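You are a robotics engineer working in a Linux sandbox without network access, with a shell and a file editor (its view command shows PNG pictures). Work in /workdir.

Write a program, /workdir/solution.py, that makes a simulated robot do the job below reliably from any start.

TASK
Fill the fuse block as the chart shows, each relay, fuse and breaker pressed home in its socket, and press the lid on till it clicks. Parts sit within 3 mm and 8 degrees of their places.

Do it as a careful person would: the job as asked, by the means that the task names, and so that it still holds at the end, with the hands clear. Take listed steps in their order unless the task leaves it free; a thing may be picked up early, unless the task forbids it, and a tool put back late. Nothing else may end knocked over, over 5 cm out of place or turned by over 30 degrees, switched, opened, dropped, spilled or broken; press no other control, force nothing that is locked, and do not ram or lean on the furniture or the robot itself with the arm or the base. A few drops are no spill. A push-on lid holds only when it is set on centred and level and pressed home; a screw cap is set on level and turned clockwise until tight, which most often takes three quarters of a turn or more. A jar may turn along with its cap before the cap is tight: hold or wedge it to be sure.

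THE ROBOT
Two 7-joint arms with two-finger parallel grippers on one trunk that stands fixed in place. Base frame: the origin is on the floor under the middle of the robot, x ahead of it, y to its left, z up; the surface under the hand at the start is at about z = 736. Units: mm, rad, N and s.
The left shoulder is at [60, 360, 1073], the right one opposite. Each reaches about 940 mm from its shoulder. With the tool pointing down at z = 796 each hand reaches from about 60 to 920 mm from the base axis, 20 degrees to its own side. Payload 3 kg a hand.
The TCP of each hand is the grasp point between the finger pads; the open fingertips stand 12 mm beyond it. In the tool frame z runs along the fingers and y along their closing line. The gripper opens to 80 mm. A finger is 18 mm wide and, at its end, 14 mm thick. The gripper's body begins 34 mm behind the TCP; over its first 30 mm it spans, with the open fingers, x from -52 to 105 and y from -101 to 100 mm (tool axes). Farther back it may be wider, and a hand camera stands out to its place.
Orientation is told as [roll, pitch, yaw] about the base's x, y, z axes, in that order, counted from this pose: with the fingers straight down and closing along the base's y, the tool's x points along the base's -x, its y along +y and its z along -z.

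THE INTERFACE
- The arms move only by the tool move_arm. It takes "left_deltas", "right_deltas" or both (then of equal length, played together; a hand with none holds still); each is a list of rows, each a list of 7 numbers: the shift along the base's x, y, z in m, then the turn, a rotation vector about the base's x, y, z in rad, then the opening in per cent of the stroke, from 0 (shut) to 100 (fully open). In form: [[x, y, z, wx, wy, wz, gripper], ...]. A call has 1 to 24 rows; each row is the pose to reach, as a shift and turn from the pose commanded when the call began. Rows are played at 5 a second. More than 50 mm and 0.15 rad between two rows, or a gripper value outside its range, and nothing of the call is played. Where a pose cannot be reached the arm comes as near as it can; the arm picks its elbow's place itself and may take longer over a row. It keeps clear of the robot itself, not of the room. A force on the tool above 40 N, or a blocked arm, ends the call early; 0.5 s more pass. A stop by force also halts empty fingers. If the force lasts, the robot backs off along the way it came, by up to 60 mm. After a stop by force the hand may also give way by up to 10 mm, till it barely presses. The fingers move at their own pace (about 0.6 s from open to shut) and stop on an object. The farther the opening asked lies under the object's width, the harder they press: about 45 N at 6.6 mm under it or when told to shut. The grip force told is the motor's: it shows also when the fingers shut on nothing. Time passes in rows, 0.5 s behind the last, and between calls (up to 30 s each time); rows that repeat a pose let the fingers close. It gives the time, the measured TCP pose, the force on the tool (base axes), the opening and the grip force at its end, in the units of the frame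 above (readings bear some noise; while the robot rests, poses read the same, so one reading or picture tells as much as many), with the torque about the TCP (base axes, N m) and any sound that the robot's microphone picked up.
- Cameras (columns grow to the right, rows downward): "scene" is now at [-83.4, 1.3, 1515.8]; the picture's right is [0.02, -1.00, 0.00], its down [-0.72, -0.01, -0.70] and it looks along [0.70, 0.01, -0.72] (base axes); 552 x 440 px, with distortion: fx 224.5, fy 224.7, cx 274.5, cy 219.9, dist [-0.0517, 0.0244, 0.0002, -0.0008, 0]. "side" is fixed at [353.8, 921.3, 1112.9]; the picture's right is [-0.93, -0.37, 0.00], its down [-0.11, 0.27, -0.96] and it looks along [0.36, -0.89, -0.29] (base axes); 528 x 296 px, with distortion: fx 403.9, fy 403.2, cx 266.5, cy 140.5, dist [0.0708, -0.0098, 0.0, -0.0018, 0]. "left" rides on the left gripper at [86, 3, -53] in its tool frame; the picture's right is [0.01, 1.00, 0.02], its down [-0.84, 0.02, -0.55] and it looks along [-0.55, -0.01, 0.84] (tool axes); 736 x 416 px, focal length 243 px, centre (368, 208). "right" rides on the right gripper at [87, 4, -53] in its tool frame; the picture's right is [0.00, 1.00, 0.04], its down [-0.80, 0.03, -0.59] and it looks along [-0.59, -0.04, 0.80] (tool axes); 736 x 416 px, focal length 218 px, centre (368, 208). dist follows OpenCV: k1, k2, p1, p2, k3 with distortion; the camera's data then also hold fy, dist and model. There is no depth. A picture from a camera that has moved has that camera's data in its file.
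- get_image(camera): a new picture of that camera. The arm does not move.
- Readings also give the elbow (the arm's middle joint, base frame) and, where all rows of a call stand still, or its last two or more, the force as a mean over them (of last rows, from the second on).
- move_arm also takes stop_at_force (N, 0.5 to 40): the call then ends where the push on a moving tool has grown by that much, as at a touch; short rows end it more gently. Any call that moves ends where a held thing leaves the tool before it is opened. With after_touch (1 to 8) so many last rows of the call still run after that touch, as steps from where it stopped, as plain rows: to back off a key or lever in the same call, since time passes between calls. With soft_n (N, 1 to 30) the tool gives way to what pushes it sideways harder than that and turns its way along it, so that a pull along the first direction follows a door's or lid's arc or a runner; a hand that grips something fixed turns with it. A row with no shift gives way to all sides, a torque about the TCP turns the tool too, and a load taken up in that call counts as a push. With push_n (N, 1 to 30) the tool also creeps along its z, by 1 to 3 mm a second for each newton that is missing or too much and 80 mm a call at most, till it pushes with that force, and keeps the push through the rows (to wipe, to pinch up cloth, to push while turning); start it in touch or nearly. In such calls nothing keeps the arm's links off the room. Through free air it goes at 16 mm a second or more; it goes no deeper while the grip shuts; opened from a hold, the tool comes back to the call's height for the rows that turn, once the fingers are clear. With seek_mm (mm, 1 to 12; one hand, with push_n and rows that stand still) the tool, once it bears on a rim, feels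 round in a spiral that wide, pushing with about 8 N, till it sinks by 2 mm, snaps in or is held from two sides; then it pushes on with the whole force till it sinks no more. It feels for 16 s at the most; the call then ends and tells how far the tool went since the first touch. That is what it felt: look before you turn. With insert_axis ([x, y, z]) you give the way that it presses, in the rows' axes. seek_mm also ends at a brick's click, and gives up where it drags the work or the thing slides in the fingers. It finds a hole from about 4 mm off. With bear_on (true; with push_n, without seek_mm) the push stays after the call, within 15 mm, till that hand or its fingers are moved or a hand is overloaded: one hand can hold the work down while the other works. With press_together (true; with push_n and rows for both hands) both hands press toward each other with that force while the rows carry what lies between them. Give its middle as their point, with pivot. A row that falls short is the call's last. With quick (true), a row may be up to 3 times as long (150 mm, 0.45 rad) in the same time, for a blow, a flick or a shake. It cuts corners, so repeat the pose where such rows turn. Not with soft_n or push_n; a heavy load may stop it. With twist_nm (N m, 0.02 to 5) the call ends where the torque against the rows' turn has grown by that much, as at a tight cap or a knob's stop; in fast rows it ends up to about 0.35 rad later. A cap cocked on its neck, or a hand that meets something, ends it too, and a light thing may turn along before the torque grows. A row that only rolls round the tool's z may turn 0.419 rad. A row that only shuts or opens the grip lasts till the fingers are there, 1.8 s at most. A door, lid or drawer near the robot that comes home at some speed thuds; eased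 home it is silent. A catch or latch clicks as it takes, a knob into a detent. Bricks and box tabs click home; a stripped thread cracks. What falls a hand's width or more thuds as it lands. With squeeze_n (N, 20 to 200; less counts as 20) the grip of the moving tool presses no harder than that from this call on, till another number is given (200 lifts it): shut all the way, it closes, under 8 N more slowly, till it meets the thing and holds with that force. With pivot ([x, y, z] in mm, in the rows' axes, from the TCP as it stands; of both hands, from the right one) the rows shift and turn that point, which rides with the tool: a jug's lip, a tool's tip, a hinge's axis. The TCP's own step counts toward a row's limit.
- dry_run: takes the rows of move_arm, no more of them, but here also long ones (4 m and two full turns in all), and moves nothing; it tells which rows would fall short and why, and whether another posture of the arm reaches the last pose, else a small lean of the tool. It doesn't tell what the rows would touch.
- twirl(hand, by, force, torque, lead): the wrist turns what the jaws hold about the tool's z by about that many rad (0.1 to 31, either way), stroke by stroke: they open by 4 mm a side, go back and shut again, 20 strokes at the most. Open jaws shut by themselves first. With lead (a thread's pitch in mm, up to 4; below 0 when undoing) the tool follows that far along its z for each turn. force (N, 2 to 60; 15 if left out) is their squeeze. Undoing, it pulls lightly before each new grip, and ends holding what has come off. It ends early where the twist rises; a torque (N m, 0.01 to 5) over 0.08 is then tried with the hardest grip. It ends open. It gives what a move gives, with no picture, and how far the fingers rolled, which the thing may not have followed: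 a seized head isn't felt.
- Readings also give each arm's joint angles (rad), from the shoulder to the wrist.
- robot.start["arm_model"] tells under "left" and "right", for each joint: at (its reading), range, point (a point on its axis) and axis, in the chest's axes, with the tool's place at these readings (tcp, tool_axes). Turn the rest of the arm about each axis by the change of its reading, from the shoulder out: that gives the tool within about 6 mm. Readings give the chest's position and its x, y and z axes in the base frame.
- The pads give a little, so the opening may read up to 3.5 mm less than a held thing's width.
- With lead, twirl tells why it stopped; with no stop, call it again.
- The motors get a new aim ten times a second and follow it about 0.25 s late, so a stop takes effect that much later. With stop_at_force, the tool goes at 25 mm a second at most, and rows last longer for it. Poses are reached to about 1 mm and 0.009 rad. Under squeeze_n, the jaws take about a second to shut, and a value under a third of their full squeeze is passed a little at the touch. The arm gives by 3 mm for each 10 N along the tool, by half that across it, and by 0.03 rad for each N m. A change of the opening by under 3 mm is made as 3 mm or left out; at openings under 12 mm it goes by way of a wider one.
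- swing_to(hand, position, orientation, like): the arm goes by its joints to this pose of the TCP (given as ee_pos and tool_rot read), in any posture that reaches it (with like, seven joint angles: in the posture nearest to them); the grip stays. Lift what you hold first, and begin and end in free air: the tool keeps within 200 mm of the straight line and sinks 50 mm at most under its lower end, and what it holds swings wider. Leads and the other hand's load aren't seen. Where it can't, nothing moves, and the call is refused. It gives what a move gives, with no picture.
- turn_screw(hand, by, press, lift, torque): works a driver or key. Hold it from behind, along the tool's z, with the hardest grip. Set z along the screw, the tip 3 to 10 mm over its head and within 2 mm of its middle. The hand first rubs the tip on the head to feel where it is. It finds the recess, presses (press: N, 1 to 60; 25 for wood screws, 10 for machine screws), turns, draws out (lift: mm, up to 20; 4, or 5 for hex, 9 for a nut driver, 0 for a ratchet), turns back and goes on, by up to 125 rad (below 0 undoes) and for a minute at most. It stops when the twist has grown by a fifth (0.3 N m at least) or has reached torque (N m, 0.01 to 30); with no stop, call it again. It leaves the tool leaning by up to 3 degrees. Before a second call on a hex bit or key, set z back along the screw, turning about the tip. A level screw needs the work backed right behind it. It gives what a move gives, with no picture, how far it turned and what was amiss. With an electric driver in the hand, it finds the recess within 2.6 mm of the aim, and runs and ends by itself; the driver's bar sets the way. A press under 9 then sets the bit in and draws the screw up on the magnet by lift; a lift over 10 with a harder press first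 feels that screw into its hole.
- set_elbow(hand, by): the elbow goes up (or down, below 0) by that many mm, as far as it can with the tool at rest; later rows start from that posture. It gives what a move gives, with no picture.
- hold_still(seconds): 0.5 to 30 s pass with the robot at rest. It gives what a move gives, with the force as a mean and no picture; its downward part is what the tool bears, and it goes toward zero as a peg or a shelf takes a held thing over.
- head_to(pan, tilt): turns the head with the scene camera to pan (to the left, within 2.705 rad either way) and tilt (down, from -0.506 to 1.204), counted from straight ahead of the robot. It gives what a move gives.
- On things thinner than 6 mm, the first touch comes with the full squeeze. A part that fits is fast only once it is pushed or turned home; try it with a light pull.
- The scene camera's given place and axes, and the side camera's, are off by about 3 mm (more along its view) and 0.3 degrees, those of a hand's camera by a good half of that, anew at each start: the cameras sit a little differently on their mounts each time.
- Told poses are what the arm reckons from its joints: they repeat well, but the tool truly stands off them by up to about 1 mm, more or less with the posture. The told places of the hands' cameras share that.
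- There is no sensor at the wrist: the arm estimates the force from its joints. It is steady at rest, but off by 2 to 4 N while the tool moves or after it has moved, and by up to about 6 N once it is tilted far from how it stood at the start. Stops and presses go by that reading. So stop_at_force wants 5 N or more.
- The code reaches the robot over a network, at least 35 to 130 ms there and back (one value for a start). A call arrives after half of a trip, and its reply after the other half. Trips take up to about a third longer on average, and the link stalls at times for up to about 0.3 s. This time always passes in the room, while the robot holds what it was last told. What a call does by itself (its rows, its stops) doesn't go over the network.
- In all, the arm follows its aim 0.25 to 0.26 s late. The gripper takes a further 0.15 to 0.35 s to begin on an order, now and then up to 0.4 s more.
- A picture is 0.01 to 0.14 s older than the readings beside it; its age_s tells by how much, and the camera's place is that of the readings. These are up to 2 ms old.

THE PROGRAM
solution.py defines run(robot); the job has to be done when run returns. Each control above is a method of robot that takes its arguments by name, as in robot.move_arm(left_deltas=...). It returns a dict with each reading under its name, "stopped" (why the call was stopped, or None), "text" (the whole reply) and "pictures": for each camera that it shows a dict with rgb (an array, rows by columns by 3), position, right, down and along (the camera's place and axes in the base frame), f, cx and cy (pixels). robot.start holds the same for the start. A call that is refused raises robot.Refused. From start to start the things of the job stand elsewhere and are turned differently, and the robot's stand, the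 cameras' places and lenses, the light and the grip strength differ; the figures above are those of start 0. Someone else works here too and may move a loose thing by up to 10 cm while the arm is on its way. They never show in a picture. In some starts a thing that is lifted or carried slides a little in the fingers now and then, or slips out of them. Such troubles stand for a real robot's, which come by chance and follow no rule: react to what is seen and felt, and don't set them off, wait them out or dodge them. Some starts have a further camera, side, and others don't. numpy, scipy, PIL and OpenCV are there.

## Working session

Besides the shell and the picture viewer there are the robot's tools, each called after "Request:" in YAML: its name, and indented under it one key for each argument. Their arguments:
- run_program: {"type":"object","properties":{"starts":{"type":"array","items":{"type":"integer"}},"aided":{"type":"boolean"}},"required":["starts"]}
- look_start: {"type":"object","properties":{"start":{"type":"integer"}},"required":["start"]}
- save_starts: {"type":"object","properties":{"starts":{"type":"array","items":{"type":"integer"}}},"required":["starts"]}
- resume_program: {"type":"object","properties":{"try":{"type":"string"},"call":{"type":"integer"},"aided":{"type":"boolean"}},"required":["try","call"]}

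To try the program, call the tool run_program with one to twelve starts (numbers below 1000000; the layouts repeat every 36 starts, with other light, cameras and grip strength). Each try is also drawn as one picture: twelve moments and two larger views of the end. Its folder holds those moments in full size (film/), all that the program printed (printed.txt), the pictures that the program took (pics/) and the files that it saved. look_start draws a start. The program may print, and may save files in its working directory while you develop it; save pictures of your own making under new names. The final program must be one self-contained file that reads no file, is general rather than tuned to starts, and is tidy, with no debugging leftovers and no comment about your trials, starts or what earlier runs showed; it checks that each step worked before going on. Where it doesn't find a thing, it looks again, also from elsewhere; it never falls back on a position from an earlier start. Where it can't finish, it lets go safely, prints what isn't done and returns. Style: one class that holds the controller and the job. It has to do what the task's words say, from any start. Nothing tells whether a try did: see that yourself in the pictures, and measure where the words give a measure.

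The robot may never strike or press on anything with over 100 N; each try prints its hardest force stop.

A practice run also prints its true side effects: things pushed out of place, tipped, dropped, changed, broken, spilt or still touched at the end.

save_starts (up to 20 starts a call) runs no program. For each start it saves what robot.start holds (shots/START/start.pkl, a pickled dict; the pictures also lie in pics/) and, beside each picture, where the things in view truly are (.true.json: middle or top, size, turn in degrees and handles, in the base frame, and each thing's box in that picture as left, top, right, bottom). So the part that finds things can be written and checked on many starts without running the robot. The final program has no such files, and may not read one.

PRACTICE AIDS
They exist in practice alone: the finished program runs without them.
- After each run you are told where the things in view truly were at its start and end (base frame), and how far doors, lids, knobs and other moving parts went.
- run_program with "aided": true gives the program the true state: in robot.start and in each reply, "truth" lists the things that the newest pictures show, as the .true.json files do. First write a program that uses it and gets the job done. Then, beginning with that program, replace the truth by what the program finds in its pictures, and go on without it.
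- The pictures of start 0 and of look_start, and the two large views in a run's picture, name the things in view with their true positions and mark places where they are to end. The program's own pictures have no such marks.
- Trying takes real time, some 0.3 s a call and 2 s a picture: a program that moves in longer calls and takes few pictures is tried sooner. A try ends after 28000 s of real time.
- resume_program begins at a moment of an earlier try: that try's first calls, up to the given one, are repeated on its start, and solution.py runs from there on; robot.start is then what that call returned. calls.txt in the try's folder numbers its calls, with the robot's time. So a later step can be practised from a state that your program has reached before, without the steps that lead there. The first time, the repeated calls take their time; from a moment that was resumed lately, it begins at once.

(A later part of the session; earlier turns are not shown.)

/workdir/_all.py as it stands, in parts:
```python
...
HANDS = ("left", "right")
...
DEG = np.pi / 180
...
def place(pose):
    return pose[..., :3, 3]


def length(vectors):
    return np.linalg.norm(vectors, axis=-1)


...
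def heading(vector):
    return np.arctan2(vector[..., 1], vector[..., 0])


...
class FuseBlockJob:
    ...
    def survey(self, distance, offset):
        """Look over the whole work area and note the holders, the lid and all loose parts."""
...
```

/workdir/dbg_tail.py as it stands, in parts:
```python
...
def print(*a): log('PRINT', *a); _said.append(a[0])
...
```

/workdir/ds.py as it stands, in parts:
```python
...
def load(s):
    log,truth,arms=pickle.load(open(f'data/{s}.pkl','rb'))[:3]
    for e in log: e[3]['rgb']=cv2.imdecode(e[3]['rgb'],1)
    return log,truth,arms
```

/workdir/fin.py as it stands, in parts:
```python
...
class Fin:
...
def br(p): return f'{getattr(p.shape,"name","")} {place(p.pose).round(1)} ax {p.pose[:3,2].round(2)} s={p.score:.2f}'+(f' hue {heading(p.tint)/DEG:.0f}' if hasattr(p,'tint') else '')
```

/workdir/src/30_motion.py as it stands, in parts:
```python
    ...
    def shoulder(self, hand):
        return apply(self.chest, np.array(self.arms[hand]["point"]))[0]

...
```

```bash
cd /workdir && cat src/50_look.py src/70_job.py
```

```text
    # ------------------------------------------------------------------ looking

    def make_view(self, hand, picture):
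        told = shift(*picture["position"])
        told[:3, :3] = np.transpose([picture["right"], picture["down"], picture["along"]])
        view = Record(hand=hand, told=told, focal=picture["f"], rgb=picture["rgb"],
                      centre=np.array([picture["cx"], picture["cy"]]) - 0.5,
                      grey=picture["rgb"].mean(2, dtype=np.float32))
        self.correct(view)
        fingers = project(view, place(self.pose(hand) @ shift(9, 0, FINGERTIP)))
        view.limit = np.array([view.grey.shape[1], fingers[1]]) - 8
        if self.neutral:
            develop(view, self.neutral[hand])
        return view

    def correct(self, view):
        view.camera = shift(*self.arm_offset[view.hand]) @ view.told @ self.mount_error[view.hand]

    def picture(self, hand):
        return self.make_view(hand, self.robot.get_image(camera=hand)["pictures"][hand])

    def look(self, hand, target, distance, yaw=None, pitch=0.0, apart_from=None):
        """A view of a point from as steeply above it as the arm allows.

        The tool keeps near the given yaw and pitch, and the camera apart from another view's.
        """
        slants, bearings = grid(np.arange(15, 61, 15) * DEG, np.arange(12) * 30 * DEG)
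        directions = np.vstack([UP, (turn(z=bearings) @ turn(y=slants))[:, :3, 2]])
        eyes = target + distance * directions
        around = target + np.array([(0, 0, 0), (9, 9, 0), (9, -9, 0), (-9, 9, 0), (-9, -9, 0)])
        blocked = hidden(eyes[:, None], around, self.solids()).mean(1)
        costs = np.arccos(directions[:, 2]) + 3 * blocked
        if apart_from:
            taken = unit(place(apart_from.camera) - target)
            costs += 4 * np.maximum(0, 0.5 - length(directions - taken))

        which, yaws, pitches, leans = grid(
            range(len(eyes)), np.arange(-180, 180, 20) * DEG, (-0.35, 0, 0.35), (0, 0.45))
        bearing = heading(target - self.shoulder(hand))
        tools = turn(leans * np.sin(bearing), -leans * np.cos(bearing)) @ facing(yaws, pitches)
        cameras = tools @ self.mount[hand]
        tools = shift(*(eyes[which] - place(cameras)).T) @ tools
        sight = -(directions[which, None] @ cameras[:, :3, :3])[:, 0]
        off_centre = sight[:, :2] / np.maximum(sight[:, 2:], 0.01) - (0, -0.25)
        framed = (np.abs(off_centre) < (0.45, 0.27)).all(1)
        costs = costs[which] + 0.3 * (leans + length(off_centre)) + 0.15 * np.abs(pitches - pitch)
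        if yaw is not None:
            costs += 2 * (1 - np.cos(yaws - yaw)) + 2 * np.abs(pitches - pitch)
        self.go(hand, tools[framed], costs[framed])
        return self.picture(hand)

    def calibrate(self, views):
        """Fit the block's pose and size, the cameras' mounts and the offset between the arms."""
        guesses = [find_print(view) for view in views]
        sightings = [sight_sockets(view, guess.pose, guess.scale)
                     for view, guess in zip(views, guesses)]
        rough = guesses[np.argmax([len(places) for places, _ in sightings])]
        spread = np.r_[[30] * 3, 0.1, 0.1, [1.5] * 3, ([2] * 3 + [0.004] * 3) * 2]

        def residuals(unknowns):
            values = unknowns * spread
            self.scale = rough.scale + values[4]
            self.ground = (rough.pose @ shift(*values[:3] - BLOCK_HEIGHT * UP) @ turn(z=values[3]))
            for hand, error in zip(HANDS, values[8:].reshape(2, 6)):
                self.arm_offset[hand] = SIDE[hand] * values[5:8] / 2
                self.mount_error[hand] = shift(*error[:3]) @ turn(*error[3:])
            errors = [0.5 * unknowns]
            for view, (places, pixels) in zip(views, sightings):
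                self.correct(view)
                errors.append(project(view, apply(self.block_top(), self.scale * places)) - pixels)
            return np.concatenate(errors, axis=None)

        for _ in range(2):
            solution = least_squares(residuals, np.zeros(len(spread)), loss="soft_l1", f_scale=0.5)
            errors = residuals(solution.x)[len(spread):]
            sightings = [sight_sockets(view, self.block_top(), self.scale) for view in views]
        if len(errors) < 8 * len(views) or np.median(np.abs(errors)) > 0.6:
            raise RuntimeError("the views of the block do not agree")
        for hand in HANDS:
            tops = [flatten(view, view.rgb, self.block_top(), *lattice(55, 85, 5))
                    for view in views if view.hand == hand]
            self.neutral[hand] = np.median(tops, (0, 1, 2))
        for view in views:
            develop(view, self.neutral[view.hand])

    def block_top(self):
        return self.ground @ shift(z=self.scale * BLOCK_HEIGHT)

    def find_holder(self, side, views):
        """The best match of the slotted holder on one side of the block."""
        shape = make_shape([stretch(self.scale) @ HOLDER_BOXES[side]], GREY, 22)
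        x, y, yaw = grid(np.arange(-150, 100, 8), np.arange(190, 380, 8), np.arange(-12, 13, 4))
        guesses = self.ground @ shift(x, SIDE[side] * y) @ turn(z=yaw * DEG)
        beside_block = place(self.ground @ shift(0, 270 * SIDE[side], 50))
        return fit(shape, guesses, self.clearest(views, beside_block, 4) or views, 2 * LEVEL)

    def find_lid(self, views):
        """The best match of the lid at the largest black patches over the table."""
        shape, pitch = make_lid(self.scale), 10
        points = top_points(self.ground @ WORK_AREA, pitch) + 2 * shape.half[2] * UP
        weights = np.array([clarity(view, points - 5 * UP, self.fixtures) for view in views])
        black = [sample(view.paints[BLACK], project(view, points)) for view in views]
        black = ndimage.gaussian_filter((weights * black).sum(0) / (weights.sum(0) + 0.05), 4)
        spots, matches = [], []
        for _ in range(3):
            spots.append(points.reshape(-1, 3)[black.argmax()])
            black[length(points - spots[-1]) < 80] = 0
        for spot in spots + [place(self.block_top())]:
            clearest = self.clearest(views, spot + 30 * UP, 3) or views
            foot = spot - 2 * shape.half[2] * UP
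            guesses = resting_poses(shape, foot, 48, 8, ATTITUDES[:1])
            matches += [fit(shape, guesses, clearest, 2 * LEVEL),
                        fit_propped(shape, foot, clearest)]
            matches[-1].score -= 0.05
            for match in matches[-2:]:  # the block has much the same shape
                match.score *= length(place(match.pose) - place(self.fixtures[0])) > 25
            if best_of(matches).score > 0.45:
                break
        return best_of(matches)

    def look_twice(self, target, distance):
        """Views of a point from two sides, by the nearer hand while the other keeps away."""
        hand, other = self.nearest_hands(target)
        self.park(other)
        first = self.look(hand, target, distance)
        return [first, self.look(hand, target, distance, apart_from=first)]

    def inspect_lid(self):
        """Look closely at the lid, and farther around if it is not where it was."""
        target = place(self.lids[0].pose) + 25 * UP
        for distance in (240, 330, 280):
            views = self.look_twice(target, distance)
            self.lids = []
            self.lids = [self.find_lid(views)]
            moved = length((place(self.lids[0].pose) - target)[:2])
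            if self.lids[0].score > 0.35 and moved < 40:
                return True
            if moved < 250:
                target = place(self.lids[0].pose) + 25 * UP
        return False

    def inspect(self, target, distance, radius):
        """Note the loose parts round a place anew. Returns them, the nearest first."""
        found = self.find_parts(self.look_twice(target, distance), target, radius)
        self.parts = found + [
            part for part in self.parts if body_gap(part, boxes_of(found)) > -3
            and length(place(part.pose) - target) > (40 if doubtful(part) else 15)]
        return sorted(found, key=lambda part: length(place(part.pose) - target))

    def survey(self, distance, offset):
        """Look over the whole work area and note the holders, the lid and all loose parts."""
        views, self.spare_views = self.spare_views, []
        ahead = heading(self.ground[:, 0])
        for hand in HANDS:
            self.park(OTHER[hand])
            for x, y, yaw in ((-210, 130, 0), (-160, 400, 0), (120, 400, 0), (-30, 135, 0),
                              (140, 130, np.pi)):
                target = place(self.ground @ shift(x, SIDE[hand] * (y + offset), 8))
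                views.append(self.look(hand, target, distance, ahead + yaw, 0.35))
        if not self.surfaces:
            matches = [self.find_holder(side, views) for side in HANDS]
            holders = boxes_of([match for match in matches if match.score > 0.2])
            self.surfaces = [self.ground @ WORK_AREA, *holders]
            self.fixtures = np.concatenate([self.fixtures, holders])
        self.lids = []
        self.lids = [self.find_lid(views)]
        self.parts = self.find_parts(views, place(self.ground), np.inf)
        self.pair_fuses()

    def pair_fuses(self):
        """Pair the fuses with the chart's cells all at once, to learn how the light shifts hues."""
        fuses = [part for part in self.parts if part.shape.name == "fuse" and not doubtful(part)]
        sockets = [socket for socket in self.empty_sockets() if socket.shape.name == "fuse"]
        likeness = [unit(fuse.tint) @ socket.printed for fuse, socket in product(fuses, sockets)]
        likeness = np.reshape(likeness, (len(fuses), len(sockets))) - np.cos(18 * DEG)
        for row, column in zip(*linear_sum_assignment(np.maximum(likeness, 0), maximize=True)):
            if likeness[row, column] > 0:
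                sockets[column].tint = unit(sockets[column].printed + unit(fuses[row].tint))

    def clearest(self, views, point, count):
        solids = self.solids()
        shares = np.array([clarity(view, point[None], solids)[0] for view in views])
        return [views[index] for index in np.argsort(-shares)[:count] if shares[index] > 0]

    def identify(self, spot, views, slotted):
        """The best matches of each kind of part at a spot on a surface, which may have slots."""
        shapes = shapes_of(self.sockets)
        around = place(shift(*spot) @ shift(*grid((-8, 0, 8), (-8, 0, 8), [6])))[None]
        paints = np.mean([[sample(paint, project(view, around)) for paint in view.paints]
                          for view in views], 0).max((1, 2))
        matches = []
        for shape in [shape for shape in shapes if paints[shape.paint] >= 0.4 * paints.max()]:
            guesses = resting_poses(shape, spot, 12, 4, ATTITUDES[:3] if slotted else ATTITUDES)
            guesses[:, 0, 2, 3] -= shape.travel * slotted
            guesses[:, 1] = guesses[:, 1] @ turn(y=shape.lean)
            matches.append(fit(shape, guesses, views, LEVEL))
        best = best_of(matches).score
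        if best < 0.55 and len(views) > 1:
            roll, pitch, yaw, rise = grid(TILTS, TILTS, np.arange(4) * np.pi / 2, (2, 6, 10))
            for level in [match for match in matches if match.score > best - 0.15]:
                guesses = turn(roll, pitch) @ turn(z=yaw) @ level.pose
                guesses[:, :3, 3] = place(level.pose) + rise[:, None] * UP
                matches.append(fit(level.shape, guesses, views, FREE))
                matches[-1].score -= 0.1
        return matches

    def find_strays(self, views, centre, radius):
        """Matches of missing parts in any pose on the block, or on and between the seated ones."""
        solids = self.solids()
        points = top_points(self.fixtures[0], 4).reshape(-1, 1, 3) + np.outer(range(4, 45, 5), UP)
        points = points[length((points[:, 0] - centre)[:, :2]) < radius]
        views = self.clearest(views, points[:, -1].mean(0), 3) if len(points) else []
        if len(views) < 2:
            return []
        views = [against_block(view) for view in views]
        weights = np.array([clarity(view, points, solids) for view in views])
        spots = shift(*points.reshape(-1, 3).T)
        room = clearance(spots[:, None] @ box(1, 1, 1), solids)
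        roll, pitch, yaw = grid(TILTS, TILTS, np.arange(0, 180, 18) * DEG)
        attitudes = (turn(roll, pitch) @ turn(z=yaw))[:, None] @ ATTITUDES[:3]
        matches = []
        for shape in shapes_of(self.empty_sockets()):
            paint = [sample(view.paints[shape.paint], project(view, points)) for view in views]
            paint = ((weights * paint).sum(0) / (weights.sum(0) + 0.05)).ravel()
            left = spots[(paint > 0.7) & (room > shape.half.min() - 3) & (room < 22)]
            for _ in range(20):
                if len(left):
                    near = max(length(place(left)[::3, None] - place(left)) < 12, key=np.sum)
                    rough = fit(shape, left[near, None, None] @ attitudes, views, FREE)
                    matches.append(fit(shape, rough.pose @ QUARTER_TURNS, views, FREE))
                    matches[-1].score -= 0.8 * discord(matches[-1], views)
                    left = left[~near]
        matches = [part for part in matches if part.score > 0.3 and body_gap(part, solids) > -3.5]
        return [part for part in matches if not doubtful(part) or part is best_of(matches)]

    def find_parts(self, views, centre, radius):
        """The loose parts that the views show near a point."""
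        solids = self.solids()
        matches = self.find_strays(views, centre, 0.8 * radius)
        for index, surface in enumerate(self.surfaces + list(boxes_of(self.lids)[:1])):
            points = top_points(surface, 3) + 3 * UP
            near = length((points - centre)[..., :2]) < radius
            if not near.any():
                continue
            odd = oddness(views, points, solids)
            unexplained = ndimage.gaussian_filter(odd, 1.3) * near
            while unexplained.max() > 0.55:
                oddest = (unexplained + 0.01 * ndimage.uniform_filter(odd, 9)).argmax()
                spot = points.reshape(-1, 3)[oddest]
                unexplained[length(points - spot) < 15] = 0
                clearest = self.clearest(views, spot, 3) or views[:1]
                likely = [part for part in self.identify(spot - 3 * UP, clearest, index > 0)
                          if part.score > 0.3 and body_gap(part, solids) > -7
                          and np.sum(odd[covered(points, boxes_of([part])[:1])] - 0.6) > -3]
                if likely:
                    matches.append(best_of(likely))
                    explained = covered(points, boxes_of(matches[-1:]))
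                    unexplained[ndimage.binary_dilation(explained, iterations=3)] = 0
        parts = []
        for part in sorted(matches, key=lambda match: -match.score):
            if body_gap(part, boxes_of(parts)) > -4:
                inside = apply(part.pose, part.shape.points[len(part.shape.steps):][:8])
                part.tint = tint_at(self.clearest(views, place(part.pose), 3) or views, inside)
                parts.append(part)
        return parts

    # ------------------------------------------------------------------ the job

    def find_block(self, trial):
        """Locate the block and calibrate both hands' cameras on it."""
        views = self.first_views
        if trial:
            self.fixtures = shift(z=ROUGH_TABLE_HEIGHT) @ [box((0, 1300), 900, (0, 280))]
            views = self.look_twice(np.array([600, 150 * (trial - 2), ROUGH_TABLE_HEIGHT]), 400)
        rough = best_of([find_print(view) for view in views])
        if rough.score < 0.35:
            raise RuntimeError("the block is not in sight")
        self.ground = rough.pose @ shift(z=-BLOCK_HEIGHT)
        self.fixtures = self.ground @ UNEXPLORED
        for hand in sorted(HANDS, key=lambda hand: -SIDE[hand] * self.pose(hand)[1, 3]):
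            self.park(hand)
        views, target = [], place(rough.pose) + 30 * UP
        for hand in HANDS:
            self.park(OTHER[hand])
            bearing = heading(target - self.shoulder(hand))
            for yaw, pitch in ((-170, 0.35), (-90, 0), (70, 0), (0, 0.35), (0, -0.35)):
                self.look(hand, target, 160 + 10 * trial, bearing + SIDE[hand] * yaw * DEG, pitch)
                self.state = self.robot.hold_still(seconds=0.5)
                views.append(self.picture(hand))
        self.calibrate(views)
        self.spare_views = views
        lid = make_lid(self.scale)
        self.rim = Record(shape=lid, pose=self.block_top() @ shift(z=lid.half[2] - lid.travel),
                          tint=np.zeros(2), filled=False, tries=0)

    def read_chart(self, trial):
        """Find the chart behind the block and note what it shows for each socket."""
        x, y, z = grid(np.arange(-60, -300, -30), (100, 0, -100), (220, 170))
        costs = np.abs(x + 60 + 30 * trial) + np.abs(y - 100 + 60 * trial) - z
        views = []
        for hand in reversed(HANDS):
            self.park(OTHER[hand])
            poses = self.block_top() @ shift(x, SIDE[hand] * y, z) @ facing(0, -50 * DEG)
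            self.go(hand, poses, costs)
            views.append(self.picture(hand))
        chart = find_chart(views, self.ground)
        if chart.score < 0.42:
            raise RuntimeError("the chart is not in sight")
        face = chart.pose @ stretch(chart.shape.scale)
        self.fixtures = np.concatenate([self.ground @ stretch(self.scale) @ BLOCK_BOXES,
                                        [face @ CHART_BOX]])
        shapes = {name: make_part(name, self.scale) for name in PARTS}
        beside_text = np.array(list(product((-5, 0, 5), (-25, 25), [0])))
        for style, x, y in SOCKETS:
            tint = tint_at(views, apply(face @ shift(CHART_ZOOM * x, CHART_ZOOM * y), beside_text))
            shape = shapes["breaker" if style == "fuse" and length(tint) < 0.25 else style]
            seat = self.block_top() @ shift(self.scale * x, self.scale * y, shape.half[2])
            self.sockets.append(Record(shape=shape, pose=seat, printed=unit(tint), tint=unit(tint),
                                       filled=False, tries=0))

    def empty_sockets(self):
        return [socket for socket in self.sockets if not socket.filled]

    def socket_for(self, part):
        """An empty socket that the chart gives a part, if there is one; fuses go by their hue."""
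        sockets = [socket for socket in self.sockets if socket.shape is part.shape]
        if part.shape.name == "fuse":
            nearest = max(sockets, key=lambda socket: socket.tint @ part.tint)
            sockets = [socket for socket in sockets
                       if socket.printed @ nearest.printed > np.cos(10 * DEG)]
        empty = [socket for socket in sockets if not socket.filled]
        return min(empty, key=lambda socket: socket.tries, default=None)

    def troubles(self, part):
        """How often things have gone wrong at a part's place and at its socket."""
        socket = self.socket_for(part)
        return self.setbacks_at(part.pose) + (socket.tries if socket else 0)

    def urgency(self, part):
        """Untroubled parts go first: the one last handled, then those near or behind the block."""
        drop_off = np.array([[self.front(), 0, part.pose[2, 3]]])
        behind = hidden(drop_off, place(part.pose)[None], self.fixtures[:1] @ stretch(1.2))[0]
        return (self.troubles(part) + doubtful(part), doubtful(part), part.score is not None,
                body_gap(part, self.fixtures[:1]) * (0.2 if behind else 1))

    def worth_a_look(self, part, patience):
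        """Whether to go to a part: once only, if it seems to belong nowhere."""
        return self.troubles(part) < (patience if self.socket_for(part) else 1)

    def fit_part(self, expected):
        """Look at a part and take it a step farther, or look around for it if it is gone."""
        spot, troubles = place(expected.pose), self.setbacks_at(expected.pose)
        stuck = troubles > 0 and troubles % 2 == 0 and not doubtful(expected)
        to_lid = body_gap(expected, boxes_of(self.lids))
        if troubles and to_lid < 200 and self.inspect_lid() and stuck and to_lid < 110:
            self.advance(self.lids[0], self.rim, aside=True)
        elif stuck:
            self.unseat_beside(expected)
        found = self.inspect(spot, 155 + 15 * (troubles % 3), 50)
        sure = [part for part in found
                if part.score > CLEAR_MATCH - 0.035 * troubles and self.socket_for(part)]
        if any(part.shape is expected.shape for part in sure):
            self.advance(sure[0], self.socket_for(sure[0]))
            return
        self.setbacks.append(spot)
        if not doubtful(expected):
            self.inspect(spot, 260, 170)

    def unseat_beside(self, part):
        """Lay aside the seated parts that hem in a loose one."""
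        for socket in self.sockets:
            if socket.filled and body_gap(part, boxes_of([socket])) < 6:
                socket.filled = False
                if self.plan_pick(socket, socket):
                    self.advance(socket, socket, aside=True)
                else:
                    socket.filled = True

    def search_block(self):
        """Look closely for parts that have fallen between the seated ones."""
        for x, y in product((-35, 35), (-65, 0, 65)):
            self.inspect(place(self.block_top() @ shift(x, y, 20)), 155, 70)

    def uncover(self):
        """Move the lid aside, in case it hides a part."""
        if self.lids and self.inspect_lid():
            self.advance(self.lids[0], self.rim, aside=True)

    def fill_sockets(self):
        """Fit part after part; look everything over again when only troublesome ones are left."""
        surveys = 0
        for _ in range(MOST_STEPS):
            if not self.empty_sockets():
                return
            parts = [part for part in self.parts if self.worth_a_look(part, 3 * surveys)]
            if parts:
                self.attempt(self.fit_part, min(parts, key=self.urgency))
            elif surveys < len(SURVEYS):
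                if surveys == len(SURVEYS) - 2:
                    self.attempt(self.uncover)
                self.attempt(self.survey, *SURVEYS[surveys])
                found = [part for part in self.parts if not doubtful(part)]
                if surveys and len(found) < len(self.empty_sockets()):
                    self.attempt(self.search_block)
                surveys += 1
        raise RuntimeError("not every part could be found and fitted")

    def fit_lid(self, trial):
        if self.lids and self.inspect_lid():
            self.advance(self.lids[0], self.rim)
        else:
            self.survey(*SURVEYS[trial % len(SURVEYS)])

    def close_lid(self):
        for trial in range(12):
            self.attempt(self.fit_lid, trial)
            if self.rim.filled:
                return
        raise RuntimeError("the lid could not be put on")

    def attempt(self, step, *arguments):
        """Carry out a step. Returns whether it went well."""
        try:
            step(*arguments)
        except RuntimeError as setback:
            print(f"Setback: {setback}.")
            return False
        return True

    def run(self):
        try:
            for step in (self.find_block, self.read_chart):
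                if not any(self.attempt(step, trial) for trial in range(4)):
                    raise RuntimeError("the block and its chart could not be made out")
            self.fill_sockets()
            self.close_lid()
        except (RuntimeError, self.robot.Refused) as trouble:
            print(f"Giving up: {trouble}.")
        for hand in HANDS:
            if self.held[hand]:
                self.set_down(hand)
            self.attempt(self.park, hand)
        if self.rim and self.rim.filled:
            print("The block is filled and its lid is on.")
        else:
            names = [socket.shape.name for socket in self.empty_sockets()]
            print("Not in place:", ", ".join((names if self.sockets else ["all parts"]) + ["lid"]))


def run(robot):
    FuseBlockJob(robot).run()
```

```bash
cd /workdir && cat src/60_act.py; ls runs/047_start2348; ls runs/047_start2348/pics | wc -l; cat runs/047_start2348/printed.txt | sort | uniq -c; cat dev.py
```

```text
    # ------------------------------------------------------------------ handling things

    def take(self, hand, shape, pose, width):
        """Shut the fingers, which centre and square a thing. Returns whether it is there."""
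        self.move(hand, opening=0)
        if abs(self.opening(hand) - width) > 3.5:
            return False
        inside = inverse(self.pose(hand)) @ pose
        across = inside[:3, np.abs(inside[1, :3]).argmax()]
        squared = turn(*np.cross(across * np.sign(across[1]), (0, 1, 0))) @ inside
        squared[:3, 3] = place(inside) * (1, 0, 1)
        self.held[hand] = Record(shape=shape, pose=squared, width=width)
        return True

    def release(self, hand, play):
        self.held[hand] = None
        self.move(hand, opening=self.opening(hand) + play)

    def pick(self, thing, way):
        hand = way.hand
        self.park(OTHER[hand])
        self.travel(hand, shift(z=HOVER) @ way.goal, way.joints)
        along_pads = unit(UP - way.goal[:3, 1] * way.goal[2, 1])
        near = shift(*20 * along_pads) @ way.goal
        if (self.move(hand, shift(z=30) @ near, way.width + way.play, step=15)
                and self.move(hand, near, step=5, stop_at_force=12)):
            self.move(hand, way.goal, step=4, stop_at_force=12)
        taken = (length(place(self.pose(hand)) - place(way.goal)) < 3
                 and self.take(hand, thing.shape, thing.pose, way.width))
        if taken and not self.move(hand, shift(z=20) @ way.goal, step=5, stop_at_force=15):
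            self.check_grip(hand)
            taken = self.strain(hand, STEADY_PULL, 50,
                                lambda: self.pose(hand)[2, 3] > way.goal[2, 3] + 18)
        if not taken:
            self.release(hand, max(way.width + way.play - self.opening(hand), 4))
            self.rise(hand)
            raise RuntimeError(f"the {hand} hand did not get hold of the {thing.shape.name}")
        self.move(hand, shift(z=HOVER) @ way.goal, step=20)
        self.check_grip(hand)

    def lay_down(self, hand, socket):
        held = self.held[hand]
        way = self.plan_laying(hand, socket)
        if not way:
            raise RuntimeError(f"there is no free spot for the {held.shape.name}")
        self.park(OTHER[hand])
        self.carry(hand, shift(z=HOVER) @ way.goal, way.joints)
        self.move(hand, shift(z=60) @ way.goal, step=25)
        self.check_grip(hand)
        self.set_down(hand)

    def set_down(self, hand):
        """Lower a held thing until it touches, and let go of it."""
        held = self.held[hand]
        height = lowest(self.pose(hand) @ self.body(hand)) - self.ground[2, 3]
        self.move(hand, shift(z=1 - height) @ self.pose(hand), step=3, stop_at_force=8)
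        self.leave(held.shape, self.pose(hand) @ held.pose)
        self.release(hand, 16)
        self.rise(hand)

    def slide(self, thing, way):
        hand = way.hand
        self.park(OTHER[hand])
        self.travel(hand, shift(z=HOVER) @ way.goal, way.joints)
        self.move(hand, shift(z=40) @ way.goal, opening=0, step=15)
        touched = not self.move(hand, shift(z=-8) @ way.goal, step=2, stop_at_force=6)
        if not touched or self.pose(hand)[2, 3] > way.goal[2, 3] + 12:
            self.rise(hand)
            raise RuntimeError(f"the fingertips did not get onto the {thing.shape.name}")
        start = self.pose(hand)
        self.move(hand, shift(z=-2) @ start)
        self.move(hand, way.slide @ shift(z=-2) @ start, step=3, stop_at_force=14)
        self.leave(thing.shape, shift(*(place(self.pose(hand)) - place(start))[:2]) @ thing.pose)
        self.rise(hand)

    def hand_over(self, giver, grips):
        """Pass a part to the other hand, which takes it from the top with one of the grips."""
        taker, held = OTHER[giver], self.held[giver]
        x, z = grid(np.arange(420, 561, 20), self.ground[2, 3] + np.array([115, 135, 160]))
        offers = shift(x, 0, z) @ turn(x=-SIDE[giver] * 55 * DEG) @ facing(-SIDE[giver] * 90 * DEG)
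        both = np.concatenate([self.body(giver), *[
            held.pose @ grip @ self.gripper(taker, STROKE) for grip in grips[:2]]])
        costs = 0.01 * np.abs(place(inverse(self.ground) @ offers)[:, 0] + 190) + 0.03 * z
        offer = self.choose(giver, offers, costs, both, self.clutter(), 15, np.eye(4))
        if not offer:
            raise RuntimeError("there is no room to pass a part on")
        self.carry(giver, offer.goal, offer.joints)

        part = self.pose(giver) @ held.pose
        width, before = grip_width(held.shape, grips[0]), shift(*70 * part[:3, 2])
        giving_hand = self.pose(giver) @ self.gripper(giver, held.width)
        way = self.choose(taker, part @ grips, 0.05 * grips[:, 2, 3],
                          self.gripper(taker, width + 12), giving_hand, -0.5, before)
        if not way:
            raise RuntimeError(f"the {held.shape.name} sits badly in the {giver} hand")
        self.travel(taker, before @ way.goal, way.joints)
        taken = (self.move(taker, way.goal @ shift(z=-25), width + 16, step=10)
                 and self.move(taker, way.goal, step=5, stop_at_force=10)
                 and self.take(taker, held.shape, self.pose(giver) @ held.pose, width))
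        leaving = giver if taken else taker
        self.release(leaving, 14)
        self.move(leaving, self.pose(leaving) @ shift(z=-100), step=15)
        self.park(leaving)
        self.check_grip(OTHER[leaving])
        if not taken:
            raise RuntimeError(f"the {taker} hand did not get the {held.shape.name} from the other")

    def strain(self, hand, force, steps, done):
        """Pull up, or below zero push down, with a steady force, yielding to forces from the side.

        Returns whether the aim was reached within so many steps. The load is taken off again.
        """
        aim, felt, reached = place(self.pose(hand)), np.zeros(3), False
        for _ in range(steps):
            step = np.clip(0.17 * (felt + force * UP), -6, 6) + 0.2 * self.chance.normal(size=3)
            if not self.move(hand, shift(*step) @ self.pose(hand), step=3, rest=2):
                return done()
            aim, felt, reached = aim + step, np.array(self.state[hand + "_wrist_force"]), done()
            if reached:
                break
        self.move(hand, shift(*place(self.pose(hand)) - aim) @ self.pose(hand), step=5)
        return reached or done()

    def bear_down(self, hand):
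        """Press until something snaps. Returns whether it has."""
        return self.snapped or self.strain(hand, -HARD_PUSH, 14, lambda: self.snapped)

    def tamp(self, hand, socket, goal):
        """Press on the top of a thing that sticks in its socket, with the fingers shut."""
        top = (socket.pose @ socket.shape.handle)[2, 2:].sum() + socket.shape.travel
        self.move(hand, shift(z=top + FINGERTIP + 6 - goal[2, 3]) @ goal, step=10)
        self.move(hand, opening=0)
        return self.bear_down(hand)

    def enter(self, hand, socket, goal):
        """Feel for the place where a held thing yields to a light push or sinks below the rim."""
        rim = socket.shape.travel
        for offset in np.multiply(SEARCH, 1.6 + 0.7 * (socket.tries % 3)):
            above = shift(*goal[:2, :2] @ offset, rim + 6) @ goal
            self.move(hand, shift(z=6) @ above, step=5, stop_at_force=10)
            self.move(hand, above, stop_at_force=10)
            heights = []
            for force in (TOUCH, LIGHT_PUSH):
                self.check_grip(hand)
                self.move(hand, shift(z=-30) @ self.pose(hand), step=2, stop_at_force=force)
                if self.snapped:
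                    return True
                heights.append(self.pose(hand)[2, 3] - goal[2, 3])
            self.check_grip(hand)
            if heights[1] < max(heights[0] - 2.5, rim - 3.5):
                return True
            self.rise(hand, 25)
        return False

    def press_home(self, hand, socket):
        """Set a held thing into its socket and press it until it snaps in."""
        name = socket.shape.name
        way = self.plan_seating(hand, socket, inverse(self.held[hand].pose))
        if not way:
            raise RuntimeError(f"the {name} sits badly in the {hand} hand")
        self.carry(hand, shift(z=65) @ way.goal, way.joints)
        self.snapped = False
        entered = self.enter(hand, socket, way.goal)
        socket.tries += 1
        if not entered:
            if socket is not self.rim and socket.tries > 1:
                self.leave(socket.shape, socket.pose)  # so as to look what lies on the socket
            raise RuntimeError(f"the {name} does not go in")
        self.bear_down(hand)
        self.release(hand, 6)
        socket.filled = self.snapped or self.tamp(hand, socket, way.goal)
        self.rise(hand)
        if not socket.filled:
            self.leave(socket.shape, socket.pose)
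            raise RuntimeError(f"the {name} did not snap in")

    def free_hands(self, socket):
        """After a setback, lift the hands clear and put down what they hold."""
        for hand in HANDS:
            lack = self.block_top()[2, 3] + HOVER - self.pose(hand)[2, 3]
            if lack > 0 and self.pose(hand)[2, 2] < -0.8:
                self.rise(hand, lack)
        for hand in HANDS:
            self.attempt(self.check_grip, hand)
            for _ in range(3):
                if self.held[hand]:
                    self.attempt(self.lay_down, hand, socket)
            if self.held[hand]:
                self.set_down(hand)

    def advance(self, thing, socket, aside=False):
        """Bring a thing into its socket, or else (or if asked) aside, where it is easy to take."""
        self.parts = [part for part in self.parts if part is not thing]
        self.lids = [lid for lid in self.lids if lid is not thing]
        others = len(self.parts + self.lids)
        self.aim, socket.grips = socket, self.seating_grips(socket)
        try:
            way = self.plan_pick(thing, socket) or self.plan_slide(thing, socket)
            if not way:
                raise RuntimeError(f"the {thing.shape.name} cannot be reached")
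            if way.purpose == "slide":
                self.slide(thing, way)
                return
            self.pick(thing, way)
            if way.purpose == "move" or aside:
                self.lay_down(way.hand, socket)
            elif way.purpose == "pass":
                self.hand_over(way.hand, socket.grips[OTHER[way.hand]])
                self.press_home(OTHER[way.hand], socket)
            else:
                self.press_home(way.hand, socket)
        except RuntimeError:
            self.free_hands(socket)
            if len(self.parts + self.lids) == others:
                self.leave(thing.shape, thing.pose)
            raise
        finally:
            if not socket.filled:
                self.setbacks.append(place(thing.pose))
calls.txt
film
film.png
pics
printed.txt
solution.py
512
      1 Giving up: not every part could be found and fitted.
      1 Not in place: breaker, lid
     18 Setback: the breaker cannot be reached.
import os; os.environ['OMP_NUM_THREADS']=os.environ['OPENBLAS_NUM_THREADS']='1'
import pickle,time,sys,ds,glob
_s=''.join(open(f).read() for f in sorted(glob.glob('src/*.py')))
if not os.path.exists('_all.py') or open('_all.py').read()!=_s: open('_all.py','w').write(_s)
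from _all import *
from mont import mont
np.set_printoptions(precision=2,suppress=True,linewidth=200); cv2.setNumThreads(1)
def setup(s):
    log,truth,_=ds.load(s); log=[e for e in log if e[1]!='scene']
    class R: start=pickle.load(open(f'shots/{s}/start.pkl','rb'))
    j=FuseBlockJob(R); V=[]
    for e in log: j.state=e[2]; V.append(j.make_view(e[1],e[3])); V[-1].tag=e[0]
    j.calibrate([v for v in V if v.tag=='cal'])
    for v in V: j.correct(v); develop(v,j.neutral[v.hand])
    return j,V,truth
def kind(t): return [n for n in('lid','chart',*PARTS) if n in t['name']][0]
def crop(v,shape,T,n=90,z=2.5,c=None):
    u=project(v,place(T) if c is None else c); im=cv2.resize(cv2.getRectSubPix(v.rgb[:,:,::-1].copy(),(n,n),tuple(np.clip(u,0,(735,415)))),None,fx=z,fy=z,interpolation=cv2.INTER_CUBIC)
    if shape is not None:
        m=len(shape.steps); eye=place(inverse(T)@v.camera); P=shape.points[:m]
        vis=(((eye-P)*shape.faces[0]).sum(1)>0)|(((eye-P)*shape.faces[1]).sum(1)>0); vis&=shape.on_body[:m]|~hidden(eye[None],P,shape.boxes[:1])
        for a,b in zip(*[((project(v,apply(T,(P+s*shape.steps)[vis]))-u)*z+n*z/2-.5)*16 for s in(-.3,.3)]): cv2.line(im,tuple(a.astype(int).tolist()),tuple(b.astype(int).tolist()),(255,0,255),1,cv2.LINE_AA,4)
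    return im
import cl
class Rob:
    class Refused(Exception): pass
def snap(run,n,upto=None):
    d=sorted(glob.glob(f'runs/{run}*'))[0]; n,name,args,D=pickle.load(open(f'{d}/s{n:04d}.pkl','rb'))
    j=FuseBlockJob.__new__(FuseBlockJob); vars(j).update(D); j.robot=Rob; j.C=cl.calls(run); j.P=cl.pics(run); at(j,upto or n); return j,args
def at(j,n):
    while j.C[n][1]=='get_image': n-=1
    j.state=j.C[n][3]
def view(j,n):
    at(j,n); h=j.C[n][2]['camera']; p=dict(j.C[n][3]['pictures'][h]); p['rgb']=cv2.imread(j.P[n])[:,:,::-1].copy(); v=j.make_view(h,p); v.n=n; return v
```

```bash
cd /workdir && cat > t52.py <<'EOF'
from fin import *
f=Fin('047_start2348'); j=f.j
j.survey(250,0)
for p in j.parts+j.lids: print(br(p))
print('ground',place(j.ground),heading(j.ground[:,0])/DEG,j.scale)
print('fixtures'); 
for b in j.fixtures: print(place(b), length(b[:3,:3].T))
for h in HANDS: print(h,j.shoulder(h))
r=j.robot; j.robot=None; 
for k in('park','go','picture','look'): delattr(j,k)
j.first_views=[];j.state={k:v for k,v in j.state.items() if k!='pictures'}
pickle.dump(j,open('/tmp/j2348.pkl','wb'))
EOF
time python t52.py; python - <<'EOF'
import json
for t in json.load(open('/workdir/shots/2348/pics/000_scene.true.json')):
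    if any(k in t['name'] for k in('breaker','chart','block')): print(t)
EOF
```

```text
fuse [ 578.1 -105.3  737.2] ax [-0.08 -1.    0.05] s=0.72 hue 30
fuse [ 751.9 -118.   737.2] ax [ 0.72 -0.69  0.05] s=0.69 hue 2
fuse [ 518.4 -112.2  737.2] ax [0.44 0.89 0.05] s=0.64 hue -139
fuse [ 756.8 -215.4  737.2] ax [-1.   -0.02  0.05] s=0.63 hue 52
fuse [599.6 -47.4 737.2] ax [0.99 0.15 0.05] s=0.63 hue 132
small relay [799.7 409.9 740.7] ax [-0.38 -0.92  0.  ] s=0.63 hue 29
breaker [ 819.5 -136.9  738.7] ax [ 0.18  0.98 -0.02] s=0.63 hue 25
fuse [ 513.7 -181.9  737.2] ax [-0.88  0.48  0.05] s=0.56 hue 129
small relay [809.4 136.6 740.7] ax [ 0.58 -0.82  0.  ] s=0.54 hue 31
small relay [839.  224.6 740.7] ax [ 1.   -0.04  0.  ] s=0.54 hue 31
breaker [891.9  89.9 738.7] ax [ 0.3   0.95 -0.02] s=0.53 hue 29
large relay [884.8 149.8 747. ] ax [-0.25  0.97  0.  ] s=0.52 hue 26
large relay [570.4 354.5 747. ] ax [1.   0.08 0.  ] s=0.50 hue 19
small relay [659.5 178.2 740.7] ax [-0.9   0.43  0.  ] s=0.45 hue 29
breaker [ 949.4 -194.7  746.4] ax [-0.  0. -1.] s=0.37 hue 34
large relay [652.5 105.2 747. ] ax [0.68 0.73 0.  ] s=0.33 hue 9
lid [ 875.9 -287.2  744.3] ax [-0.94  0.34 -0.  ] s=0.20
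ground [736.62  24.36 733.61] -13.925186721181023 0.9706956558853
fixtures
[736.62  24.36 753.99] [70.86 99.98 20.38]
[736.62  24.36 736.03] [ 13.59 122.31   2.43]
[736.62  24.36 738.46] [  6.79 118.42   4.85]
[796.31  79.56 746.23] [44.65  9.71 12.62]
[771.81 -35.37 747.68] [48.53 12.62 14.08]
[1067.65   54.61  828.32] [141.33 195.31  59.87]
[760.9  281.03 742.34] [41.74 91.25  8.74]
[ 636.32 -214.4   742.34] [37.86 91.25  8.74]
left [  60.  360. 1073.]
right [  60. -360. 1073.]
real	1m8.547s
user	1m8.170s
sys	0m0.260s
Traceback (most recent call last):
  File "<stdin>", line 3, in <module>
  File "<stdin>", line 3, in <genexpr>
TypeError: string indices must be integers, not 'str'
```

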